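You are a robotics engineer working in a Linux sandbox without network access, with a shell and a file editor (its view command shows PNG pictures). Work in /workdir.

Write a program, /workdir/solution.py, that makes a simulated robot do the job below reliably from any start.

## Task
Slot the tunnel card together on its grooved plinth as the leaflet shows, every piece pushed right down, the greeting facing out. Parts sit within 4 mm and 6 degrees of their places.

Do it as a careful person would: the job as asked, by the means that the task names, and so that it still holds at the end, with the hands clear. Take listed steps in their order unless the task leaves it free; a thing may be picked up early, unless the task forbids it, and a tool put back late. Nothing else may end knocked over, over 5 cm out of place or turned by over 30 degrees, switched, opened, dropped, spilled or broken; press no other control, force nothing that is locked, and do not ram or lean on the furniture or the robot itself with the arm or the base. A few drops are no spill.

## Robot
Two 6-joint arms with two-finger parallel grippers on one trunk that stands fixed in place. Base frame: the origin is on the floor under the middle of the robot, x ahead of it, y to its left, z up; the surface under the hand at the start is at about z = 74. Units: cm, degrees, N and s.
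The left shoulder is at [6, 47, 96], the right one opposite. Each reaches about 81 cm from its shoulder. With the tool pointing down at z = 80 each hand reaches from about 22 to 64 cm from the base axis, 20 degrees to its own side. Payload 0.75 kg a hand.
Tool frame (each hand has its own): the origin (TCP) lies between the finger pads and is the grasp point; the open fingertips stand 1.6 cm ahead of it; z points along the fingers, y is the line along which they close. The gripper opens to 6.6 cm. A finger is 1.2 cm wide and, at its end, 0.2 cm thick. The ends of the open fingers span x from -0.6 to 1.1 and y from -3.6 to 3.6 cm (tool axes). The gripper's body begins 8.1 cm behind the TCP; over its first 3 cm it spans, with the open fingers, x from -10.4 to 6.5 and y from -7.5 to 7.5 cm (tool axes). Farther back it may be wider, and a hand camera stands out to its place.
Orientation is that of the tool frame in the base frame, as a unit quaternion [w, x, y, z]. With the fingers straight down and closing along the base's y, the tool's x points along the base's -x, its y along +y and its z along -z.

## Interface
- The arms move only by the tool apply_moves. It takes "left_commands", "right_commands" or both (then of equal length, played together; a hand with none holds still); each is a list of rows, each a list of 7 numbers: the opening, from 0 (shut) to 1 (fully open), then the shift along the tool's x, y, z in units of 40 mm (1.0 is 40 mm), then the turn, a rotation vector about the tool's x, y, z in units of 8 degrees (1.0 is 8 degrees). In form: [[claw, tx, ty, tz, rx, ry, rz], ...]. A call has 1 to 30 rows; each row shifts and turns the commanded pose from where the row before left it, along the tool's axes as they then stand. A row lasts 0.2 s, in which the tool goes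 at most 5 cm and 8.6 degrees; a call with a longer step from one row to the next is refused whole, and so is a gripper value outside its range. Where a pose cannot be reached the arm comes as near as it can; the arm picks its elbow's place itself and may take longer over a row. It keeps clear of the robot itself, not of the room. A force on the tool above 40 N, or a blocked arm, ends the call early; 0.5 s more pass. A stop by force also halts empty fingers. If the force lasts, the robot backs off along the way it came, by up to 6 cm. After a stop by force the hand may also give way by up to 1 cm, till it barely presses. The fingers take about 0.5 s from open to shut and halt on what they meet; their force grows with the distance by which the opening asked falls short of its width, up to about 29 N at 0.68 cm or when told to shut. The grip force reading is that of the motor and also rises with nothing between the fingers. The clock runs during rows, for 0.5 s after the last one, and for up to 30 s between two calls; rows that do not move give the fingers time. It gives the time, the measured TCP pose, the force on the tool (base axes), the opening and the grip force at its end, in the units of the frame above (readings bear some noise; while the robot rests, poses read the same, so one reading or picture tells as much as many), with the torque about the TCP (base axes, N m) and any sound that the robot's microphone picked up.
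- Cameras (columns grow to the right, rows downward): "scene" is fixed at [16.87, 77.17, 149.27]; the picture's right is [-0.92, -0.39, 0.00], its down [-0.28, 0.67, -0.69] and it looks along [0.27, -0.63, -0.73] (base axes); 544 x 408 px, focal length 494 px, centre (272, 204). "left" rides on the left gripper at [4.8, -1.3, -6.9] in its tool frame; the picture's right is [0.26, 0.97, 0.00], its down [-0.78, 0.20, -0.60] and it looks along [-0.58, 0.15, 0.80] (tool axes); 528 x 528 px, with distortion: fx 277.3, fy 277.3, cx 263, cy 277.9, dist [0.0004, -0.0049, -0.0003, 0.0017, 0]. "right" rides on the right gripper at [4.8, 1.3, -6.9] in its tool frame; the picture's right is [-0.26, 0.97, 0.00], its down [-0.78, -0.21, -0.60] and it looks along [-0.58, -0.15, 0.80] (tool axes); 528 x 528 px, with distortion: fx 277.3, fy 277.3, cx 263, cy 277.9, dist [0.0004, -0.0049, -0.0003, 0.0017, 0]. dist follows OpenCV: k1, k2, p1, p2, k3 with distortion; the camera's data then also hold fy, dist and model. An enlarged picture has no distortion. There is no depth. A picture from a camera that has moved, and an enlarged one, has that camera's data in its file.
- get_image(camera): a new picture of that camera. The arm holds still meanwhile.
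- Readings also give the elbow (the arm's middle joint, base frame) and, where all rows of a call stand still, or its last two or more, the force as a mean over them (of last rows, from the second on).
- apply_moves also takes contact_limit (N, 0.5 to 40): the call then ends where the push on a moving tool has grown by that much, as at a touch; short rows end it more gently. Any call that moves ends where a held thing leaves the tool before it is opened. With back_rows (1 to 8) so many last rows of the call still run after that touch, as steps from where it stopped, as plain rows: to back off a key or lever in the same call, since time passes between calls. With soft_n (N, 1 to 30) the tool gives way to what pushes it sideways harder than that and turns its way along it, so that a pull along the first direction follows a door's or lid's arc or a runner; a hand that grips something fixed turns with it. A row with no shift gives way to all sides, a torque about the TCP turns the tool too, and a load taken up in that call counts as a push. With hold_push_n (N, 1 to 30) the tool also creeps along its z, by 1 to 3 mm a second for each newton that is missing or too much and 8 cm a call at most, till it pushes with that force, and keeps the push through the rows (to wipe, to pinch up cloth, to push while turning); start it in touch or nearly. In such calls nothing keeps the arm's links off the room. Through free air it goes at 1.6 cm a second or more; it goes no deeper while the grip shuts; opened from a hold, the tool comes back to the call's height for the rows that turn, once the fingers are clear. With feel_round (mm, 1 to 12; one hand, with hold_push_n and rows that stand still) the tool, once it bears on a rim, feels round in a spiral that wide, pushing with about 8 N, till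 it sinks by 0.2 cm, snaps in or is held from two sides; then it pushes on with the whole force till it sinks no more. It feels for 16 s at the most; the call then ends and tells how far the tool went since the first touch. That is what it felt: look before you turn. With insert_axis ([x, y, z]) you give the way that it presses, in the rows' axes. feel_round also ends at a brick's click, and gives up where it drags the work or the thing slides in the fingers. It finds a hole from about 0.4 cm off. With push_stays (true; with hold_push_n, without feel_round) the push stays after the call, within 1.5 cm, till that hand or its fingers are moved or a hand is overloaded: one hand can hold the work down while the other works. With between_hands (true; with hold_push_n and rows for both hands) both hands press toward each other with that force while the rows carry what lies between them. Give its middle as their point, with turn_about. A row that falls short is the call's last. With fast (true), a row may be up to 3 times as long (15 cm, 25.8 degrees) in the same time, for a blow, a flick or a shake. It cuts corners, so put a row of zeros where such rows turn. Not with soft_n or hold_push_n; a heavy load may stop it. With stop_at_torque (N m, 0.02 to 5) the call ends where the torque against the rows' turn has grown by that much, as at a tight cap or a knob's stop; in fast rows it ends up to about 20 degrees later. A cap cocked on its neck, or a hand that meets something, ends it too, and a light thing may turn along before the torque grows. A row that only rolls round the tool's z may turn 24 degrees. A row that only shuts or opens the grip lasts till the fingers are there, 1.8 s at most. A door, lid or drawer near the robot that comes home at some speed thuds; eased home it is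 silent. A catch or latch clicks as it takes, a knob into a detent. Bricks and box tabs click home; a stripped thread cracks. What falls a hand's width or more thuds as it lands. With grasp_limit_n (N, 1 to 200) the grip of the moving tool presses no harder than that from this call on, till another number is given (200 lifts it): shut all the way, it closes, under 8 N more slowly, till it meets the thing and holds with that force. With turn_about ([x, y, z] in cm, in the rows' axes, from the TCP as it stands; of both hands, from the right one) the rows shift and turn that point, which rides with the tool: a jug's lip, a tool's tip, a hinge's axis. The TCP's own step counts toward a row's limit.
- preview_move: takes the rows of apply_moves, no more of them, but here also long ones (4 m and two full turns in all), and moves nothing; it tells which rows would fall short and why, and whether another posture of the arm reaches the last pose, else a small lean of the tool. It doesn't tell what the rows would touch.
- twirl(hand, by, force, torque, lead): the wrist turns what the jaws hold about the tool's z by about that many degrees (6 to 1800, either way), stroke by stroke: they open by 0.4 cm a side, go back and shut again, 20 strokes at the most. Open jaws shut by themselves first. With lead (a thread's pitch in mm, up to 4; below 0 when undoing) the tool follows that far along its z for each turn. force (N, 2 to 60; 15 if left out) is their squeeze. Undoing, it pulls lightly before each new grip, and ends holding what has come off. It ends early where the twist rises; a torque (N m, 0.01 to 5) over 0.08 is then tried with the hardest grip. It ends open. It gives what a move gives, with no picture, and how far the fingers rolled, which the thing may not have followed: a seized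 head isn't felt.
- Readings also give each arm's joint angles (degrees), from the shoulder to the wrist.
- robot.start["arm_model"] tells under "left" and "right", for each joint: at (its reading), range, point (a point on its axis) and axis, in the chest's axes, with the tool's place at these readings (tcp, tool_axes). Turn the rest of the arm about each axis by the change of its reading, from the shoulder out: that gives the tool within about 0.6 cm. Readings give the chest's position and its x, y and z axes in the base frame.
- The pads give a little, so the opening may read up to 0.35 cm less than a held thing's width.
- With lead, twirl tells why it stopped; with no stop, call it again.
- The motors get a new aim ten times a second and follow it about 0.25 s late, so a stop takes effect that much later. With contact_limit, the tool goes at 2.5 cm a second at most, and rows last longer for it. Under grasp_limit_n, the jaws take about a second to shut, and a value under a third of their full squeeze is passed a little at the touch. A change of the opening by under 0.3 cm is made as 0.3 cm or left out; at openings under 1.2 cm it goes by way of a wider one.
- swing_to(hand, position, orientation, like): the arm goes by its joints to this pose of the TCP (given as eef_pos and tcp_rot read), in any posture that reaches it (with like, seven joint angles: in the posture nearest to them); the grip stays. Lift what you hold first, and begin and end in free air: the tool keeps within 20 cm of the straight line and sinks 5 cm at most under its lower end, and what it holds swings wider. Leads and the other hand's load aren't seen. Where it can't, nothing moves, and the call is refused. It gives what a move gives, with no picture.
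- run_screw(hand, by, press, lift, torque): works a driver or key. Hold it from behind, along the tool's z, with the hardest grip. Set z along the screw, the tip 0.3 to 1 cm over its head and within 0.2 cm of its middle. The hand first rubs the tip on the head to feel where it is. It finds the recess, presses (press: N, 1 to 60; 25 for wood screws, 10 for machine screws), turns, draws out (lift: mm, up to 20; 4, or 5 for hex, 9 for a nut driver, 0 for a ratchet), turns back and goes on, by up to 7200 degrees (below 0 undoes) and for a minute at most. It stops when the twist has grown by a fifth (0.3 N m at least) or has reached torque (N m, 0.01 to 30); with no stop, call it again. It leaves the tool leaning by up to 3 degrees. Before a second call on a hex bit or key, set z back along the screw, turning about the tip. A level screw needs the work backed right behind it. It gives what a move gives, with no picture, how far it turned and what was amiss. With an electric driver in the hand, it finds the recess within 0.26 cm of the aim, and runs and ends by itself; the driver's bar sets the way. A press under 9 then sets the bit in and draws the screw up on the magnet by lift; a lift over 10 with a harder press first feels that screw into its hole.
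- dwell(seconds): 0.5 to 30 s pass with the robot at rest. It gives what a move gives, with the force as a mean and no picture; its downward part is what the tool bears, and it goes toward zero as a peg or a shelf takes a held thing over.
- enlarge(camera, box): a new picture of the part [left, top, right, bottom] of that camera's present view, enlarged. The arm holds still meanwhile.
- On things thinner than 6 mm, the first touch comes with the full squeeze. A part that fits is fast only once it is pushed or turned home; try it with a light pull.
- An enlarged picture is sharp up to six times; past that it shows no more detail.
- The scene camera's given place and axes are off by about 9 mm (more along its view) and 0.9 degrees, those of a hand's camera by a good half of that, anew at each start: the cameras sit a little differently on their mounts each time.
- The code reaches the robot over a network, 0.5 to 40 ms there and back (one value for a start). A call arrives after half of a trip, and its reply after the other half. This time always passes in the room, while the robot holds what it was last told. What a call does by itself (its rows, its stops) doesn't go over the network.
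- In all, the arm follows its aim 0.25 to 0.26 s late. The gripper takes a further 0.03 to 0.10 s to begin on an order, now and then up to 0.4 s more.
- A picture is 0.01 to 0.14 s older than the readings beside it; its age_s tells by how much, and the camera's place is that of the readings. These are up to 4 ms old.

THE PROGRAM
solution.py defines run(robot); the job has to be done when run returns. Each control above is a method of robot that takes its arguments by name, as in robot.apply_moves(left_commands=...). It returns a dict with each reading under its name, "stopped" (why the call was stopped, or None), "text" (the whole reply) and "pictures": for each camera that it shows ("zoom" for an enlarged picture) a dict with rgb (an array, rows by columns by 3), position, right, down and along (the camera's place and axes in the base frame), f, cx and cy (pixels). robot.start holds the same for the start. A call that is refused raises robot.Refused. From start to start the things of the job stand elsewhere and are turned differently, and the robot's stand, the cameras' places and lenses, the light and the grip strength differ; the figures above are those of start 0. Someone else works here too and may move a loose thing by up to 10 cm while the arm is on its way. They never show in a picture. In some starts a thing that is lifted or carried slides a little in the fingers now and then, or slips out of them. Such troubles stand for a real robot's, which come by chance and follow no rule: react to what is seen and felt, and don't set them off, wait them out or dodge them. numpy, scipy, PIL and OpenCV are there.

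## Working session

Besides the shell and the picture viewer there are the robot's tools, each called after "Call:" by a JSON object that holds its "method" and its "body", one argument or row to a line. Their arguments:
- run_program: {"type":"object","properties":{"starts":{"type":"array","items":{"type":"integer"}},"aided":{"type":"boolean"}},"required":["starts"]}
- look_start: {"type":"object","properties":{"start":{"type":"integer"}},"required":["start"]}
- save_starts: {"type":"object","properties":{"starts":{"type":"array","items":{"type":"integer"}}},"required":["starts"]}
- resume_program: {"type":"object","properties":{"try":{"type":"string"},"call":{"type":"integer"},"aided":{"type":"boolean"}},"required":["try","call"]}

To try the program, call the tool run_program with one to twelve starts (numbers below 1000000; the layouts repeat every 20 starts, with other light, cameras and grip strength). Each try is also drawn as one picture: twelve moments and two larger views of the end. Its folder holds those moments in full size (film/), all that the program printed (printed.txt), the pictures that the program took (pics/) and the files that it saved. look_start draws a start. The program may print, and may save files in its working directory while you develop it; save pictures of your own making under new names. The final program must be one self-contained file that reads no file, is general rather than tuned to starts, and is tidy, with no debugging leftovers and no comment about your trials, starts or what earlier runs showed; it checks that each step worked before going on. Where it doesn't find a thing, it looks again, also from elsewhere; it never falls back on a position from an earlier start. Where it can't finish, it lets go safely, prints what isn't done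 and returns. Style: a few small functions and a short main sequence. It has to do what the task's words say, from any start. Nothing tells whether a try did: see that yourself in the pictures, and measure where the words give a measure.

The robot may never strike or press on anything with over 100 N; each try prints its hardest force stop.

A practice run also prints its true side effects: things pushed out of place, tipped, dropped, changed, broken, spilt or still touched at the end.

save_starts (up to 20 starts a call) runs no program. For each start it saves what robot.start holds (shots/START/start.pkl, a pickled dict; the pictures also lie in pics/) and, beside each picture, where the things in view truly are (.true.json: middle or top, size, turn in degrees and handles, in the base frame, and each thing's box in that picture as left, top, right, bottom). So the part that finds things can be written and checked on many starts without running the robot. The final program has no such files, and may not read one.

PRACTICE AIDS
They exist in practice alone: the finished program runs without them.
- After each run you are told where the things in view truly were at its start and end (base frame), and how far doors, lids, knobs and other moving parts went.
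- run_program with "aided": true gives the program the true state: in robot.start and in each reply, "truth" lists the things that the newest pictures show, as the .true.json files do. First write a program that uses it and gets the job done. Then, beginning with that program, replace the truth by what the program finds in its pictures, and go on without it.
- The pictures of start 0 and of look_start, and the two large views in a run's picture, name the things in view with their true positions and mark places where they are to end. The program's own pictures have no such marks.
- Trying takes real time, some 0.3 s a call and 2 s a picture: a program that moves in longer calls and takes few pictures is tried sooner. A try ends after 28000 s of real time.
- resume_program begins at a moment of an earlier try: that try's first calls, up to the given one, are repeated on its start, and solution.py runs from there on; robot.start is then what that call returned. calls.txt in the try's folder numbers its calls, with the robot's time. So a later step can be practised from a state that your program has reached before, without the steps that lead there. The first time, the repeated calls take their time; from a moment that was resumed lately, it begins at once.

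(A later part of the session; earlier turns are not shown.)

```bash
cd /workdir && cat src/c_vision.py src/d_plinth.py src/e_pieces.py
```

```text
# ---------------------------------------------------------------- fitting shapes to pictures

class View:
    """A picture without distortion, its camera's pose and the bodies that block its sight."""

    def __init__(self, picture, camera, joints=None, blockers=()):
        self.rgb = picture["rgb"]
        self.f, self.centre = picture["f"], np.array([picture["cx"], picture["cy"]]) - 0.5
        self.camera, self.joints, self.blockers = camera, joints, list(blockers)

    def pixels(self, points):
        seen = apply(inv(self.camera), points)
        return self.f * seen[..., :2] / np.maximum(seen[..., 2:], 1e-3) + self.centre

    def colours(self, pixels):
        """The colours at an array of pixels; nan outside the picture."""
        pixels = np.clip(pixels, -9, 9999).astype(np.float32)
        return cv2.remap(np.float32(self.rgb), pixels[..., 0], pixels[..., 1], cv2.INTER_LINEAR,
                         borderValue=(np.nan,) * 3)

    def sees(self, points, blockers=()):
        pixels, eye = self.pixels(points), self.camera[:3, 3]
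        free = np.all((pixels > 4) & (pixels < np.array(self.rgb.shape[1::-1]) - 5), axis=1)
        for body in [*self.blockers, *blockers]:
            free &= ~body.hides(eye, points)
        return free

    def plan(self, T, half, scale):
        """The picture laid onto the plane z = 0 of T, scale pixels a cm; half gives its half sizes."""
        x, y = np.meshgrid(*[(np.arange(2 * h * scale) + 0.5) / scale - h for h in half])
        return self.colours(self.pixels(apply(T, np.dstack([x, y, 0 * x]))))


def edge(start, end, spacing, dark=0.0, weight=1.0):
    """Points along a straight edge: rows of place, direction, dark side and weight.
    dark is 1 where the darker side lies to the left seen from above, 0 where it is not known."""
    start, way = np.array(start, float), np.subtract(end, start)
    count = max(1, round(norm(way) / spacing))
    places = start + (np.arange(count)[:, None] + 0.5) / count * way
    return np.c_[places, np.tile([*(way / norm(way)), dark, weight], (count, 1))]


class Slab:
    """A flat body: its outline, counter-clockwise, is drawn out from z = low to z = high."""

    def __init__(self, outline, low, high, spacing=0.5, marks=()):
        self.outline, self.low, self.high = np.array(outline, float), low, high
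        ring = np.c_[self.outline, np.zeros(len(outline))]
        self.rim = np.vstack([edge(a, b, spacing) for a, b in zip(ring, np.roll(ring, -1, axis=0))])
        self.marks = np.vstack([np.zeros((0, 8)), *marks])
        self.body = Body(np.vstack([ring + (0, 0, low), ring + (0, 0, high)]))
        skin = np.vstack([self.rim[:, :3] * size for size in (1, 0.7, 0.4)]) + (0, 0, high)
        self.skin = skin[np.unique(np.round(skin / 0.6), axis=0, return_index=True)[1]]

    def edges(self, eye):
        """The edge points that face an eye."""
        near, far = (self.high, self.low) if eye[2] > (self.low + self.high) / 2 else (self.low, self.high)
        sight = eye - self.rim[:, :3]
        facing = (sight[:, 0] * self.rim[:, 4] - sight[:, 1] * self.rim[:, 3]) / norm(sight, axis=1) > 0.1
        rise = np.eye(8)[2]
        return np.vstack([self.rim + near * rise, self.rim[facing] + far * rise, self.marks])


class Group:
    """Shapes that keep their poses to each other."""

    def __init__(self, parts):
        self.parts = parts

    def edges(self, eye):
        rows = [(shape.edges(apply(inv(T), eye)), T) for shape, T in self.parts]
        return np.vstack([np.c_[apply(T, e[:, :3]), e[:, 3:6] @ T[:3, :3].T, e[:, 6:]] for e, T in rows])


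def rounded(half_x, half_y, radius):
    return [(sx * (half_x - radius) + radius * np.cos(a), sy * (half_y - radius) + radius * np.sin(a))
            for quarter, (sx, sy) in enumerate(((1, 1), (-1, 1), (-1, -1), (1, -1)))
            for a in np.radians(90 * quarter + np.array([0, 45, 90]))]


def scan(view, T, edges, reach, blockers):
    """Reads the contrast across each visible edge point, reach pixels to both sides, in half pixels.
    Gives it with the points' weights and their motion across the edge for a twist of T."""
    edges = edges[view.sees(apply(T, edges[:, :3]), blockers)]
    if not len(edges):
        return np.zeros((0, 4 * reach + 5)), np.zeros(0), np.zeros((0, 6))
    at = view.pixels(apply(T, edges[:, :3]))
    along = view.pixels(apply(T, edges[:, :3] + 0.01 * edges[:, 3:6])) - at
    along /= norm(along, axis=1, keepdims=True) + 1e-12
    across = along[:, ::-1] * (-1, 1)
    line = at[:, None] + np.arange(-reach - 1.5, reach + 1.6, 0.5)[None, :, None] * across[:, None]
    colours = sum(view.colours(line + k * along[:, None]) for k in (-1, 0, 1)) / 3
    change = (colours[:, 2:] - colours[:, :-2]) / np.sqrt(colours[:, 1:-1].mean(2, keepdims=True) + 20)
    contrast = np.where(edges[:, 6:7] == 0, norm(change, axis=2), change.sum(2) * edges[:, 6:7] / 1.7)
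    contrast = cv2.GaussianBlur(np.nan_to_num(contrast).clip(0), (5, 1), 1.0)
    local = inv(view.camera) @ T
    seen = apply(local, edges[:, :3])
    pull = np.c_[across, -(across * seen[:, :2]).sum(1) / seen[:, 2]] * view.f / seen[:, 2:] @ local[:3, :3]
    return contrast, edges[:, 7], np.c_[pull, np.radians(np.cross(edges[:, :3], pull))]


def scan_all(views, shape, T, reach, blockers):
    parts = [scan(v, T, shape.edges(apply(inv(T), v.camera[:3, 3])), reach, blockers) for v in views]
    return [np.concatenate(part) for part in zip(*parts)]


def best_twist(contrast, weight, motion, spread):
    """Searches twists of about this spread for the one that lays most points on edges."""
    rng = np.random.default_rng(0)
    middle, rows = contrast.shape[1] // 2, np.arange(len(contrast))
    peaks = np.minimum(contrast, 1.5) * (contrast >= cv2.dilate(contrast, np.ones((1, 5))))
    tries = rng.normal(size=(2000, 6)) * spread
    for blur in np.geomspace(max(middle / 10, 2), 1.5, 5):
        merit = peaks
        for gap in range(1, int(2 * blur) + 1):
            merit = np.maximum(merit, cv2.dilate(peaks, np.ones((1, 2 * gap + 1))) * np.exp(-(gap / blur) ** 2 / 2))
        cells = np.clip(np.rint(middle + 2 * tries @ motion.T).astype(int), 0, 2 * middle)
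        score = merit[rows, cells] @ weight / weight.sum() - 0.004 * ((tries / spread) ** 2).sum(1)
        best = tries[np.argsort(-score)[:40]]
        stiffness = motion.T @ motion / len(motion) * (6 / blur) ** 2 + np.diag(9 / spread ** 2)
        tries = np.repeat(best, 30, axis=0)
        tries += rng.normal(size=tries.shape) @ np.linalg.cholesky(inv(stiffness)).T
        tries[:len(best)] = best
    return best[0]


@dataclass
class Fit:
    pose: np.ndarray
    share: float           # the share of the visible edge points that lie on edges in the pictures
    least: float           # that share for the way of moving in which it is least
    stiffness: np.ndarray  # the inverse covariance of the pose's twist


def fit(views, shape, guess, spread, blockers=()):
    """Fits a shape's edges to the views, from a guess that is off by about the twist spread."""
    spread, T = np.array(spread, float), guess
    _, weight, motion = scan_all(views, shape, T, 1, blockers)
    if len(weight) < 8:
        return Fit(guess, 0.0, 0.0, np.diag(spread ** -2))
    reach = int(np.clip(2.5 * np.percentile(norm(motion * spread, axis=1), 80), 4, 70))
    T = T @ twist(best_twist(*scan_all(views, shape, T, reach, blockers), spread))
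    for reach, tolerance in ((3, 2.0), (2, 1.0), (2, 0.6)):
        contrast, weight, motion = scan_all(views, shape, T, reach, blockers)
        if len(weight) < 8:
            return Fit(guess, 0.0, 0.0, np.diag(spread ** -2))
        rows, top = np.arange(len(weight)), contrast[:, 1:-1].argmax(1) + 1
        before, peak, after = (contrast[rows, top + k] for k in (-1, 0, 1))
        found = (peak > 0.3) & (peak >= before) & (peak >= after)
        offset = (top - contrast.shape[1] // 2 + (before - after) / (2 * (before - 2 * peak + after) - 1e-9) * found) / 2
        drift, step = untwist(inv(guess) @ T), np.zeros(6)
        for _ in range(4):
            miss = offset - motion @ step
            trust = found * weight / (1 + (miss / tolerance) ** 2) ** 2
            stiffness = motion.T @ (motion * trust[:, None]) + np.diag(spread ** -2)
            step = np.linalg.solve(stiffness, motion.T @ (trust * offset) - drift / spread ** 2)
        T = T @ twist(step)
    agreed = weight * (found & (abs(miss) < 0.8))
    told, possible = (motion.T @ (motion * w[:, None]) + np.diag(spread ** -2) for w in (agreed, weight))
    return Fit(T, agreed.sum() / weight.sum(), eigh(told, possible, eigvals_only=True)[0], stiffness)


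# ---------------------------------------------------------------- the plinth

GROOVE_HALF = 0.123


class Plinth(Slab):
    """Origin in the middle of the top, x along the grooves, y to the back."""
    half, height = np.array([8.0, 7.5]), 2.4
    grooves = [(0, 5.8 - 2 * k, 6.57) for k in range(5)] + [(-5.3, -4.2, 0.85), (5.3, -4.2, 0.85), (0, -6.2, 3.655)]

    def __init__(self, filled=()):
        """filled lists the grooves that hold a piece."""
        marks = []
        for index, (x, y, half) in enumerate(self.grooves):
            if index not in filled:
                c = np.array([(-half, -GROOVE_HALF, 0), (half, -GROOVE_HALF, 0),
                              (half, GROOVE_HALF, 0), (-half, GROOVE_HALF, 0)]) + (x, y, 0)
                marks += [edge(c[k - 1], c[k], 0.7, dark=1, weight=1 if k % 2 else 3) for k in range(4)]
        super().__init__(rounded(*self.half, 0.4), -self.height, 0.0, 0.7, marks)


def plinth_patterns(scale):
    """What the plinth's top looks like from above: where it is brown, and where it has dark lines."""
    x, y = np.meshgrid(*[(np.arange(24 * scale) + 0.5) / scale - 12] * 2)
    top = (abs(x) < Plinth.half[0]) & (abs(y) < Plinth.half[1])
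    rim = (abs(x) < Plinth.half[0] + 1.5) & (abs(y) < Plinth.half[1] + 1.5) & ~top
    lines = sum((abs(x - a) < half) & (abs(y - b) < 0.2) for a, b, half in Plinth.grooves)
    lines = cv2.GaussianBlur(lines.astype(np.float32), (0, 0), 0.2 * scale)
    return ((top / top.sum() - 0.5 * rim / rim.sum()).astype(np.float32),
            (lines / lines.sum() - top / top.sum()).astype(np.float32))


def detect_plinth(view, near, half, shape, spread, blockers=()):
    """Searches the level of the point near, half cm to each side of it, for the plinth."""
    scale = 6
    colours = np.nan_to_num(view.plan(shift(*near), (half + 12, half + 12), scale), nan=50) + 6
    smooth = cv2.morphologyEx(colours, cv2.MORPH_CLOSE, np.ones((5, 5)))
    brown = np.clip((np.log(smooth[..., 0] / smooth[..., 2]) - 0.1) / 0.2, 0, 1)
    dark = np.clip(np.log(smooth.sum(2) / colours.sum(2)) / 0.6, 0, 1) * brown
    top, lines = plinth_patterns(scale)
    hits = []
    for angle in range(0, 360, 4):
        spin = cv2.getRotationMatrix2D((12 * scale - 0.5,) * 2, -angle, 1)
        score = (cv2.matchTemplate(brown, cv2.warpAffine(top, spin, top.shape), cv2.TM_CCORR)
                 + 3 * cv2.matchTemplate(dark, cv2.warpAffine(lines, spin, top.shape), cv2.TM_CCORR))
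        _, value, _, place = cv2.minMaxLoc(score)
        hits.append((value, angle, place))
    _, angle, place = max(hits)
    guess = shift(*near) @ shift(*(np.array(place) / scale - half)) @ turn("z", angle)
    fits = []
    for quarter, y in ((0, 0), (2, 0), (0, 1.5), (0, -1.5), (2, 1.5), (2, -1.5), (1, 0), (3, 0)):
        T = guess @ turn("z", 90 * quarter) @ shift(y=y)
        fits.append(fit([view], shape, fit([view], shape, T, spread, blockers).pose, np.array(spread) / 2, blockers))
        if fits[-1].least > 0.65:
            break
    return max(fits, key=lambda f: f.share + f.least)



# ---------------------------------------------------------------- the pieces and their holders

HALF_CARD, HOLDER_HEIGHT, GROOVE_DEPTH = 0.1, 1.1, 1.2
NOTCH_X, NOTCH_DEPTH, SLOT_DEPTH = 5.14, 0.8, 1.1
UPRIGHT = turn("x", 90)


def mirrored(right_half):
    return [*right_half, *((-x, y) for x, y in reversed(right_half))]


class Kind(Slab):
    """A cut of card. Origin in the middle of its lower edge, x to the right, y up, z to the front.
    face: where its colour is read; grips: fingertip places and the hand's tilts there, best first;
    tip: the angle at which it is set on one corner to find its groove."""

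    def __init__(self, right_half, spacing, face, grips, tip=0):
        super().__init__(mirrored(right_half), -HALF_CARD, HALF_CARD, spacing)
        self.foot, self.height = max(x for x, y in right_half if y == 0), max(y for _, y in right_half)
        self.holder = Slab(rounded(self.foot + 0.72, 0.8, 0.3), 0, HOLDER_HEIGHT, spacing)
        self.face = np.array([(x, y, HALF_CARD) for x, y in mirrored(list(itertools.product(*face)))])
        self.grips, self.tip = grips, tip


def comb():
    slot = [(0.14, SLOT_DEPTH), (0.14, 0.45), (0.5, 0)]
    return slot + [(x + dx, y) for x in (2, 4) for dx, y in [(-a, b) for a, b in slot[::-1]] + slot] + [(5, 0), (5, 3.4)]


KINDS = {
    "panel": Kind([(6.5, 0), (6.5, 11.2), (5.49, 11.2), (5.29, 10.8), (5.29, 10.4), (4.99, 10.4), (4.99, 10.8),
                   (4.79, 11.2)], 0.35, face=((5.2, 5.5, 5.8), np.arange(4, 9.5, 0.3)),
                  grips=[(5.1, 9.8, tilt) for tilt in (45, 55, 35, 65, 25)], tip=4),
    "strip": Kind(comb(), 0.25, face=(np.arange(0.2, 4.8, 0.4), (2.2, 2.6)),
                  grips=[(x, 2.3, tilt) for x in (-0.6, 1.4) for tilt in (20, 10, 30, 40)] + [(3.6, 2.2, 50)]),
    "butterfly": Kind([(0.8, 0), (0.8, 3.62), (1.0, 3.68), (1.25, 3.9), (1.35, 4.2), (1.3, 4.42), (1.5, 4.47),
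                       (1.65, 4.65), (1.85, 5.0), (2.15, 5.27), (2.45, 5.45), (2.58, 5.68), (2.5, 5.9), (2.25, 6.0),
                       (1.6, 5.98), (1.0, 5.8), (0.55, 5.52), (0.15, 5.2), (0.1, 5.4)], 0.15,
                      face=(np.arange(0.05, 1.2, 0.12), np.arange(4, 5.2, 0.12)),
                      grips=[(0.9, 4.8, tilt) for tilt in (45, 55, 35, 62)], tip=10),
    "plaque": Kind([(3.6, 0), (3.6, 3.6)], 0.2, face=(np.arange(0.2, 3.4, 0.4), (2.2, 2.8)),
                   grips=[(x, 2.65, tilt) for tilt in (0, 5, 10, 15) for x in (-1, 1)] + [(2.6, 2.4, 45), (2.6, 2.4, 58)],
                   tip=5),
}

# In the leaflet's order: name, cut, colour as log ratios of red and blue to green, groove.
PIECES = {
    "yellow back panel": ("panel", (0.12, -0.48), 0),
    "purple frame": ("panel", (0.38, 0.64), 1),
    "green frame": ("panel", (-0.13, -0.32), 2),
    "pink frame": ("panel", (0.32, 0.1), 3),
    "white frame": ("panel", (0.03, -0.06), 4),
    "left strip": ("strip", (0.15, 0.17), None),
    "right strip": ("strip", (0.15, 0.17), None),
    "orange butterfly": ("butterfly", (0.23, -0.27), 5),
    "blue butterfly": ("butterfly", (-0.04, 0.05), 6),
    "greeting plaque": ("plaque", (0.08, -0.16), 7),
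}

# The holders of the project board, from its middle: x to the right, y to the back.
BOARD_HALF = np.array([40.0, 14.0])
HOLDERS = [("panel", -31.8, 10), ("panel", -31.8, 0.5), ("panel", -31.8, -9), ("panel", 31.8, 10),
           ("panel", 31.8, 0.5), ("strip", -16.8, 5), ("strip", -16.8, -4.5), ("plaque", 16.8, 3),
           ("butterfly", 17, -9), ("butterfly", 29, -9)]


class Piece:
    """A piece, its holder's pose, its pose while it stands loose, and its seat in the plinth's frame."""

    def __init__(self, name, holder):
        cut, _, self.groove = PIECES[name]
        self.name, self.kind, self.holder = name, KINDS[cut], holder
        self.pose, self.state = holder @ UPRIGHT, "loose"
        if self.groove is None:
            height = KINDS["panel"].height - GROOVE_DEPTH - NOTCH_DEPTH - SLOT_DEPTH
            place = shift(-NOTCH_X if name.startswith("left") else NOTCH_X, Plinth.grooves[2][1], height)
            self.seats = [place @ turn("z", angle) @ UPRIGHT for angle in (90, -90)]
            self.depth = NOTCH_DEPTH + SLOT_DEPTH
        else:
            self.seats = [shift(*Plinth.grooves[self.groove][:2], -GROOVE_DEPTH) @ UPRIGHT]
            self.depth = GROOVE_DEPTH
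        self.seat = self.seats[0]

    def tipped(self, side, inward, back, height, tip, lean=0.0):
        """The piece's pose in its seat's frame, tipped onto its lower corner on one side. That corner
        lies inward from the groove's end, back from its middle and at a height over its mouth."""
        corner = shift(x=side * self.kind.foot)
        return (shift(-side * inward, self.depth + height, -back) @ corner
                @ turn("x", lean) @ turn("z", -side * tip) @ inv(corner))
```

```bash
cd /workdir && cat src/f_cell.py src/g_calibrate.py src/h_survey.py src/i_push.py
```

```text
# ---------------------------------------------------------------- the work place

BOARD_TOP, PLINTH_TOP = 75.1, 77.5
STAND_FRONT, STAND_TOP, TRUNK_FRONT = 17.5, 83.4, -7.0
HOME = np.array([25.0, -15, 95, 0, 95, 25])
OPEN, SIGHT = 6.0, 20.0
BARE_PLINTH = Plinth()


class Cell:
    """The arms and what is known of the things round them."""

    def __init__(self, robot):
        self.robot = robot
        self.arms = [Arm(robot, "left"), Arm(robot, "right")]
        self.plinth = self.board = None
        self.pieces = []

    def other(self, arm):
        return self.arms[arm is self.arms[0]]

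    def holder_of(self, piece):
        return next((arm for arm in self.arms if arm.load is piece), None)

    def seated(self):
        return [piece for piece in self.pieces if piece.state == "seated"]

    def things(self, without=()):
        """The shapes and poses of what stands on the board, but for the ones named."""
        things = {} if self.plinth is None else {"plinth": (BARE_PLINTH, self.plinth)}
        for piece in self.pieces:
            things[piece.name + " holder"] = piece.kind.holder, piece.holder
            if piece.state != "held":
                things[piece.name] = piece.kind, self.plinth @ piece.seat if piece.state == "seated" else piece.pose
        return [thing for name, thing in things.items() if name not in without]

    def blockers(self, arm, without=()):
        """What may hide things from an arm's camera, besides its fingers."""
        other = self.other(arm)
        bodies = other.bodies(other.joints, other.width, laden=False)
        return bodies + [shape.body.at(T) for shape, T in self.things(without)]

    def fixtures(self, without=()):
        """Points on what stands on the board, on the leaflet behind it and on the edge of the robot's stand."""
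        along, up = (grid.ravel() for grid in np.meshgrid(np.arange(-40, 41, 4), np.arange(0, 28, 4)))
        board = shift(44, 0, BOARD_TOP) @ turn("z", -90) if self.board is None else self.board
        return np.vstack([apply(board, np.c_[along, BOARD_HALF[1] + 3 + up / 4, up]),
                          np.linspace((STAND_FRONT, -50, STAND_TOP), (STAND_FRONT, 50, STAND_TOP), 50),
                          *(apply(T, shape.skin) for shape, T in self.things(without))])

    def obstacles(self, arm, without=()):
        """Points on all that an arm must keep clear of."""
        other = self.other(arm)
        return np.vstack([self.fixtures(without), *(body.cloud() for body in other.bodies(other.joints, other.opening))])

    def clearance(self, arm, q, points, opening=None, laden=True):
        bodies = arm.bodies(q, arm.opening if opening is None else opening, laden)
        floor = BOARD_TOP + (0 if self.pieces else KINDS["panel"].height + 2)
        x, _, z = np.vstack([body.corners for body in bodies]).T
        return min(z.min() - floor, x.min() - TRUNK_FRONT, np.maximum(x - STAND_FRONT, z - STAND_TOP).min(),
                   *(body.distance(points) for body in bodies))

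    def route(self, arm, goal):
        """Joint aims to the joints goal: the direct way if it is clear, else higher up or round about."""
        points, start, rng = self.obstacles(arm), arm.aim, np.random.default_rng(2)
        needed = min(1.5, self.clearance(arm, start, points) - 0.2, self.clearance(arm, goal, points) - 0.2)

        def raised(q, height):
            return arm.joints_for(shift(z=height) @ arm.tool_at(q))

        ways = [[raised(start, a), raised(goal, b)] for a, b in ((0, 0), (6, 0), (0, 6), (6, 6), (13, 13))]
        ways += [[raised(start, height), HOME, raised(goal, height)] for height in (6, 13)]
        ways += [[raised(start, rng.uniform(0, 8)), rng.normal((start + goal + HOME) / 3, (8, 8, 8, 15, 15, 30)),
                  rng.normal(goal, 6)] for _ in range(60)]
        for way in ways:
            stops = [start, *way, goal]
            aims = [q for a, b in zip(stops, stops[1:])
                    for q in np.linspace(a, b, 1 + int(abs(b - a).max() / 4 + 0.99))[1:]]
            if (min(map(arm.slack, aims), default=0) > -4
                    and all(self.clearance(arm, q, points) > needed for q in aims[::-1])):
                return aims
        raise Trouble(f"no clear way for the {arm.side} arm")

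    def travel(self, arm, goal, opening):
        """Goes to the joints goal. Empty fingers close to the opening at the start, or open to it at the end."""
        opening = 0 if arm.load else opening
        arm.opening = min(arm.opening, opening)
        arm.play(self.route(arm, goal) + [goal], rest=3, opening=opening)
        arm.learn_sag()

    def park(self, arm):
        if abs(arm.aim - HOME).max() > 1:
            self.travel(arm, HOME, OPEN)

    def sighting(self, arm, target, bearing, elevation, distance, roll):
        """The joints that point the camera at a target."""
        camera = (shift(*target) @ turn("z", bearing - 90) @ turn("x", -90 - elevation) @ shift(z=-distance)
                  @ turn("z", roll) @ turn("x", -SIGHT))
        return arm.joints_for(camera @ inv(arm.mount))

    def watch(self, arm, points, bearing, elevation, distance, blockers=()):
        """Brings the camera to where it sees these points, from as near the wished direction as may be."""
        target, options = (points.min(0) + points.max(0)) / 2, []
        for *change, roll in itertools.product((0, -15, 15, -30, 30, -50, 50, -75, 75), (0, -10, 10, 20, 30),
                                               (0, -4, 4, 9), range(0, 360, 30)):
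            q = self.sighting(arm, target, *np.add((bearing, elevation, distance), change), roll)
            if arm.slack(q) > 5:
                options.append((norm(np.divide(change, (150, 80, 30))) + abs(q - arm.aim).max() / 1200, q))
        obstacles, best = np.vstack([self.obstacles(arm), *(body.cloud() for body in blockers)]), (np.inf, None)
        for cost, q in sorted(options, key=lambda option: option[0]):
            if cost > best[0]:
                break
            view = View(arm.lens, arm.camera_at(q), q, arm.fingers(arm.tool_at(q), OPEN))
            cost += 1.5 * (1 - view.sees(points, blockers).mean())
            if cost < best[0] and self.clearance(arm, q, obstacles, OPEN) > 2:
                best = cost, q
        if best[1] is None:
            raise Trouble(f"no place from which the {arm.side} camera sees {target.round()}")
        self.travel(arm, best[1], OPEN)


# ---------------------------------------------------------------- finding the plinth, and the arms' errors by it

ERROR_SPREAD = np.array([0.5, 0.5, 0.5, 0.3, 0.5, 0.3, 1, 1, 1, 2.5, 2.5, 2.5, 0.35, 0.35, 0.35, 0.5, 0.5, 0.5])
MODEL_NOISE = np.diag(np.array([0.025, 0.025, 0.025, 0.05, 0.05, 0.05]) ** 2)
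SURE = 0.55


def patch(middle, half_x, half_y, count=7):
    return np.array([np.add(middle, (x, y, 0)) for x in np.linspace(-half_x, half_x, count)
                     for y in np.linspace(-half_y, half_y, count)])


def search_plinth(cell, arm):
    """Looks over the table from one place after another till the plinth is seen."""
    for x, y in ((42, 10), (42, -5), (42, 25), (32, 5), (52, 5), (40, -20)):
        near = (x, y, PLINTH_TOP)
        cell.watch(arm, patch(near, 13, 18), 30 * arm.sign, 60, 36)
        found = detect_plinth(arm.look(), near, 22, BARE_PLINTH, (0.7, 0.7, 1.5, 3, 3, 2))
        if found.least > SURE:
            return level(found.pose, PLINTH_TOP)
    raise Trouble("the plinth was not found")


def solve_errors(sightings, plinth):
    """Fits the errors of the arms and the plinth's place to sightings of the plinth.
    Gives the plinth's pose and by how many deviations each sighting misses."""
    arms = list(dict.fromkeys(arm for arm, *_ in sightings))
    whitening = [np.linalg.cholesky(inv(inv(stiffness) + MODEL_NOISE)).T for *_, stiffness in sightings]

    def misses(v):
        T, errors = shift(*v[:3]) @ turn("z", v[3]), dict(zip(arms, v[4:].reshape(-1, 18)))
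        return np.array([W @ untwist(inv(arm.camera_at(q, errors[arm]) @ seen) @ T)
                         for (arm, q, seen, _), W in zip(sightings, whitening)])

    def residuals(v, trust):
        prior = v[4:] / np.tile(ERROR_SPREAD, len(arms))
        return np.r_[(misses(v) * trust[:, None]).ravel(), prior, (v[2] - PLINTH_TOP) / 0.05]

    v, trust = np.r_[plinth[:3, 3], heading(plinth), *(arm.errors for arm in arms)], np.ones(len(sightings))
    for _ in range(5):
        v = least_squares(residuals, v, method="lm", xtol=1e-3, ftol=1e-3, args=(trust,)).x
        size = norm(misses(v), axis=1)
        trust = 1 / np.sqrt(1 + (size / 4) ** 4)
        if size.max() < 4:
            break
    for arm, errors in zip(arms, v[4:].reshape(-1, 18)):
        arm.errors = errors
    return shift(*v[:3]) @ turn("z", v[3]), size


def varied_viewpoints(cell, arm, count, rng):
    """Views of the plinth in postures that differ as much as may be, in an order that is short to go."""
    obstacles, chosen = cell.obstacles(arm), []
    free = [cell.sighting(arm, cell.plinth[:3, 3], *sight)
            for sight in rng.uniform((-120, 40, 23, 0), (120, 85, 35, 360), (1500, 4))]
    free = np.array([q for q in free if arm.slack(q) > 5 and abs(q[3]) < 110 and abs(q[5]) < 130
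                     and cell.clearance(arm, q, obstacles) > 2])
    gaps = norm(free - arm.aim, axis=1)
    for _ in range(count):
        chosen.append(free[gaps.argmax()])
        gaps = np.minimum(gaps, norm((free - chosen[-1]) * (3, 2, 1.5, 1, 1.5, 0.7), axis=1))
    order = [arm.aim]
    while chosen:
        order.append(chosen.pop(np.argmin([abs(q - order[-1]).max() for q in chosen])))
    return order[1:]


def sight_plinth(cell, arm, rng):
    """Sightings of the plinth by one arm, from all round."""
    sightings = []
    for q in varied_viewpoints(cell, arm, 13, rng):
        cell.travel(arm, q, OPEN)
        view = arm.look(apply(cell.plinth, BARE_PLINTH.body.corners), 1.0 if len(sightings) > 3 else 3.0)
        found = fit([view], BARE_PLINTH, cell.plinth, (0.3, 0.3, 0.4, 0.7, 0.7, 0.7))
        if found.least < SURE:
            found = detect_plinth(view, cell.plinth[:3, 3], 12, BARE_PLINTH, (0.5, 0.5, 1, 3, 3, 2))
        if found.least > SURE:
            sightings.append((arm, view.joints, inv(view.camera) @ found.pose, found.stiffness))
            cell.plinth, _ = solve_errors(sightings, cell.plinth)
    cell.park(arm)
    return sightings


def calibrate(cell):
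    """Measures the errors of both arms from many views of the plinth; anew if the views disagree."""
    rng = np.random.default_rng(1)
    for arm in cell.arms:
        cell.park(arm)
    for _ in range(4):
        for arm in cell.arms:
            arm.errors = np.zeros(18)
        cell.plinth = search_plinth(cell, cell.arms[0])
        rounds = [sight_plinth(cell, arm, rng) for arm in cell.arms]
        if min(map(len, rounds)) >= 9:
            cell.plinth, misses = solve_errors(rounds[0] + rounds[1], cell.plinth)
            print("cal", list(map(len, rounds)), np.sort(misses)[-4:].round(1))
            if (misses > 6).sum() <= 2 and max(abs(arm.errors / ERROR_SPREAD).max() for arm in cell.arms) < 4:
                return
    raise Trouble("the arms could not be measured against the plinth")


# ---------------------------------------------------------------- finding the board and telling the pieces apart

def holder_pattern(scale):
    """Where the board is tan from above, against the rings round the holders."""
    x, y = np.meshgrid(*[(np.arange(2 * h * scale) + 0.5) / scale - h for h in (44, 24)])
    tops, rings = (sum((abs(x - a) < KINDS[cut].foot + 0.72 + more) & (abs(y - b) < 0.8 + more)
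                       for cut, a, b in HOLDERS) for more in (0, 1.5))
    return ((1.4 * tops - 0.4 * rings) / tops.sum()).astype(np.float32)


def match_board(views, plinth):
    """The board's pose by its holders, and how well they match."""
    scale, slack = 4, 16
    near = shift(*plinth[:2, 3], BOARD_TOP + HOLDER_HEIGHT) @ turn("z", -90)
    plans = np.log(np.array([view.plan(near, (44 + slack, 24 + slack), scale) for view in views]) + 6)
    red, green, blue = np.nan_to_num(plans).transpose(3, 0, 1, 2)
    tan = ((red - blue > 0.5) & (green - blue > red - green) & (red - green > 0.15)).max(0).astype(np.float32)
    pattern, hits = holder_pattern(scale), []
    for angle in np.arange(-12, 12.1, 0.5):
        spin = cv2.getRotationMatrix2D((44 * scale - 0.5, 24 * scale - 0.5), -angle, 1)
        score = cv2.matchTemplate(tan, cv2.warpAffine(pattern, spin, pattern.shape[::-1]), cv2.TM_CCORR)
        _, value, _, place = cv2.minMaxLoc(score)
        hits.append((value, angle, place))
    _, angle, place = max(hits)
    board = near @ shift(*(np.array(place) / scale - slack), -HOLDER_HEIGHT) @ turn("z", angle)
    holders = Group([(KINDS[cut].holder, shift(x, y)) for cut, x, y in HOLDERS])
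    for spread in (0.6, 0.2):
        cards = [KINDS[cut].body.at(board @ shift(x, y) @ UPRIGHT) for cut, x, y in HOLDERS]
        found = fit(views, holders, board, (spread, spread, 0.1, 0.1, 0.1, spread), cards)
        board = level(found.pose, BOARD_TOP)
    return board, found.share


def tints(view, points, blockers):
    """The colours of those points that the view shows, as log ratios of red and blue to green."""
    shown = view.sees(points, blockers)
    red, green, blue = np.log(view.colours(view.pixels(points)[None])[0][shown] + 6).T
    return np.c_[red - green, blue - green]


def name_pieces(views, board):
    """The pieces in the leaflet's order, told apart by cut and colour; None if one is hidden."""
    holders = [board @ shift(x, y) for _, x, y in HOLDERS]
    cards = [KINDS[cut].body.at(T @ UPRIGHT) for (cut, _, _), T in zip(HOLDERS, holders)]
    ground = apply(board, patch((0, 0, 0), *(BOARD_HALF - 1.5), 20))
    greys = [np.median(tints(view, ground, cards), axis=0) for view in views]
    costs = []
    for (cut, _, _), T, card in zip(HOLDERS, holders, cards):
        face, others = apply(T @ UPRIGHT, KINDS[cut].face), [c for c in cards if c is not card]
        seen = np.vstack([tints(view, face, others) - grey for view, grey in zip(views, greys)
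                          if apply(inv(T), view.camera[:3, 3])[1] < -5] or [np.zeros((0, 2))])
        if len(seen) < len(face) / 3:
            return None
        costs.append([norm(seen.mean(0) - colour) ** 2 + 99 * (cut != c) for c, colour, _ in PIECES.values()])
    _, order = linear_sum_assignment(np.transpose(costs))
    return [Piece(name, holders[k]) for name, k in zip(PIECES, order)]


def survey(cell):
    """Finds the board and the pieces on it, with more views as long as something is missing."""
    views = []
    for bearing, elevation in ((0, 52), (25, 60), (-25, 50), (0, 42)):
        for arm in cell.arms:
            middle = cell.plinth[:3, 3] + (0, -25 * arm.sign, 2)
            cell.watch(arm, patch(middle, 14, 16), bearing * arm.sign, elevation, 38)
            views.append(arm.look())
            cell.park(arm)
        board, match = match_board(views, cell.plinth)
        pieces = name_pieces(views, board) if match > 0.35 else None
        print("board", untwist(board), match)
        if pieces:
            cell.board, cell.pieces = board, pieces
            return
    raise Trouble("the board with its pieces was not found")


# ---------------------------------------------------------------- pushing the plinth round to face the robot

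GYRATION, PUSH_HEIGHT = 10.6, PLINTH_TOP - 1.0


def list_pushes():
    """Pushes with a fingertip, as complex numbers in the plinth's frame: place, normal, force and length."""
    return np.array([(1j ** quarter * complex(across * Plinth.half[quarter % 2], -Plinth.half[1 - quarter % 2]),
                      1j ** (quarter + 1), 1j ** (quarter + 1) * np.exp(1j * slant), length)
                     for quarter, across, slant, length in itertools.product(
                         range(4), (-0.8, -0.4, 0, 0.4, 0.8), (-0.3, 0, 0.3), (0.8, 1.7, 3.2, 5.5))]).T


def pushed(place, facing, pushes, share=1.0):
    """Where a share of each push takes a plinth that slides on its corners."""
    point, _, force, length = pushes
    angle = (point.conj() * force).imag / GYRATION ** 2 * length.real * share
    return place + facing * force * length * share * np.exp(0.5j * angle), facing * np.exp(1j * angle)


def rank_pushes(cell, goal):
    """The pushes that bring the plinth toward the goal, best first, each judged with the best one after it."""
    on_board, pushes = inv(cell.board) @ cell.plinth, list_pushes()
    posts = np.array([complex(x + k * KINDS[cut].foot, y) for cut, x, y in HOLDERS for k in (-1, -0.5, 0, 0.5, 1)])
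    posts = posts[abs(posts.real) < 20]

    def cost(place, facing):
        finger = place + facing * (pushes[0] - pushes[1])
        total = 9 * np.clip(2.3 - abs(finger[..., None] - posts).min(-1), 0, None)
        for share in (0.5, 1.0):
            there, turned = pushed(place, facing, pushes, share)
            seen = (posts - there[..., None]) / turned[..., None]
            gap = np.maximum(abs(seen.real) - Plinth.half[0], abs(seen.imag) - Plinth.half[1]).min(-1)
            total = total + 3 * np.clip(1.1 - gap, 0, None) + 3 * np.clip(abs(there.imag + 1) - 6.5, 0, None)
        return total, abs(np.angle(turned, deg=True)) / 4 + 0.7 * abs(there - goal), there, turned

    start = np.array(complex(*on_board[:2, 3])), np.exp(1j * np.radians(heading(on_board)))
    risk, rest, places, facings = cost(*start)
    later = np.add(*cost(places[:, None], facings[:, None])[:2]).min(1)
    return pushes.T[np.argsort(risk + 0.25 * rest + np.minimum(later + 0.5, rest))]


def push_poses(cell, push, tilt, bearing):
    """The tool's way for a push, with the hand leaning by tilt toward bearing; and the plinth's poses."""
    tool = turn("z", bearing + 180) @ turn("y", -tilt) @ DOWN @ shift(z=-TIP)
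    tips = np.vstack([np.linspace(f.corners[:4], f.corners[4:8], 12).reshape(-1, 3) for f in Arm.fingers(tool, 0)])
    tips = tips[tips[:, 2] < PLINTH_TOP - PUSH_HEIGHT]
    way, plinths = [], []
    for share, gap in ((0, 1.0), (0, 0), (0.25, 0), (0.5, 0), (0.75, 0), (1, 0), (1, 0.8)):
        place, facing = pushed(0, 1, push, share)
        plinths.append(cell.plinth @ shift(place.real, place.imag) @ turn("z", np.angle(facing, deg=True)))
        normal = plinths[-1][:3, :3] @ (push[1].real, push[1].imag, 0)
        point = apply(plinths[-1], (push[0].real, push[0].imag, 0)) - normal * (gap + (tips @ normal).max())
        if tool[:3, 2] @ normal < -0.25:
            return None
        way.append(shift(*point[:2], PUSH_HEIGHT) @ tool)
    return way, plinths


def plan_push(cell, goal):
    """The best push that an arm can make with room to spare: the arm and its way."""
    standing = np.vstack([np.zeros((0, 3)), *(apply(piece.seat, piece.kind.skin) for piece in cell.seated())])
    obstacles = {arm: cell.obstacles(arm, ["plinth", *(piece.name for piece in cell.seated())])
                 for arm in cell.arms if not arm.load}
    for push in rank_pushes(cell, goal):
        for tilt, bearing in itertools.product((15, 30, 45, 55), range(60, 301, 30)):
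            way, plinths = push_poses(cell, push, tilt, bearing) or ([], [])
            for arm in sorted(obstacles, key=lambda a: a.sign * cell.plinth[1, 3]) if way else []:
                poses = [shift(z=5) @ way[0], *way, shift(z=5) @ way[-1]]
                if all(arm.slack(q := arm.joints_for(T)) > 4
                       and cell.clearance(arm, q, np.vstack([obstacles[arm], apply(P, standing)]), 0) > 0.8
                       for T, P in zip(poses, [plinths[0], *plinths, plinths[-1]])):
                    return arm, poses, plinths[-1]
    raise Trouble("the plinth cannot be pushed")


def locate_plinth(cell, arm):
    """Measures the plinth's pose; searches the board for it if it is not where it was."""
    shape = Plinth([piece.groove for piece in cell.seated()])
    for bearing, elevation in ((15, 62), (-15, 50), (45, 70)):
        cell.watch(arm, patch(cell.plinth[:3, 3], 10, 10), bearing * arm.sign, elevation, 30)
        view = arm.look(apply(cell.plinth, shape.body.corners), 3.0)
        found = fit([view], shape, cell.plinth, (0.8, 0.8, 0.15, 0.3, 0.3, 4))
        found = fit([view], shape, found.pose, (0.2, 0.2, 0.15, 0.3, 0.3, 1))
        if found.least < SURE:
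            found = detect_plinth(arm.look(), cell.plinth[:3, 3], 14, shape, (0.5, 0.5, 0.15, 0.3, 0.3, 2))
        if found.least > SURE:
            cell.plinth = level(found.pose, PLINTH_TOP)
            return
    cell.plinth = search_plinth(cell, arm)


def face_plinth(cell, leeway=1.0):
    """Pushes the plinth to the front of the board, between the arms, with its front to the robot."""
    goal = complex(np.clip(cell.board[1, 3], -2, 3.5), -5.5)
    for _ in range(45):
        on_board = inv(cell.board) @ cell.plinth
        if abs(heading(on_board)) < 4 * leeway and abs(complex(*on_board[:2, 3]) - goal) < 1.5 * leeway:
            return
        arm, poses, expected = plan_push(cell, goal)
        cell.park(cell.other(arm))
        cell.travel(arm, arm.joints_for(poses[0]), 0)
        arm.move(poses[1])
        arm.settle(poses[1], poses[2], tolerance=0.3)
        arm.move(*poses[2:], step=0.8)
        cell.plinth, leeway = expected, 1.0
        locate_plinth(cell, arm)
        print(arm.side[0], untwist(inv(cell.board) @ cell.plinth)[[0, 1, 5]], untwist(inv(expected) @ cell.plinth)[[0, 1, 5]])
    raise Trouble("the plinth would not face the robot")
```

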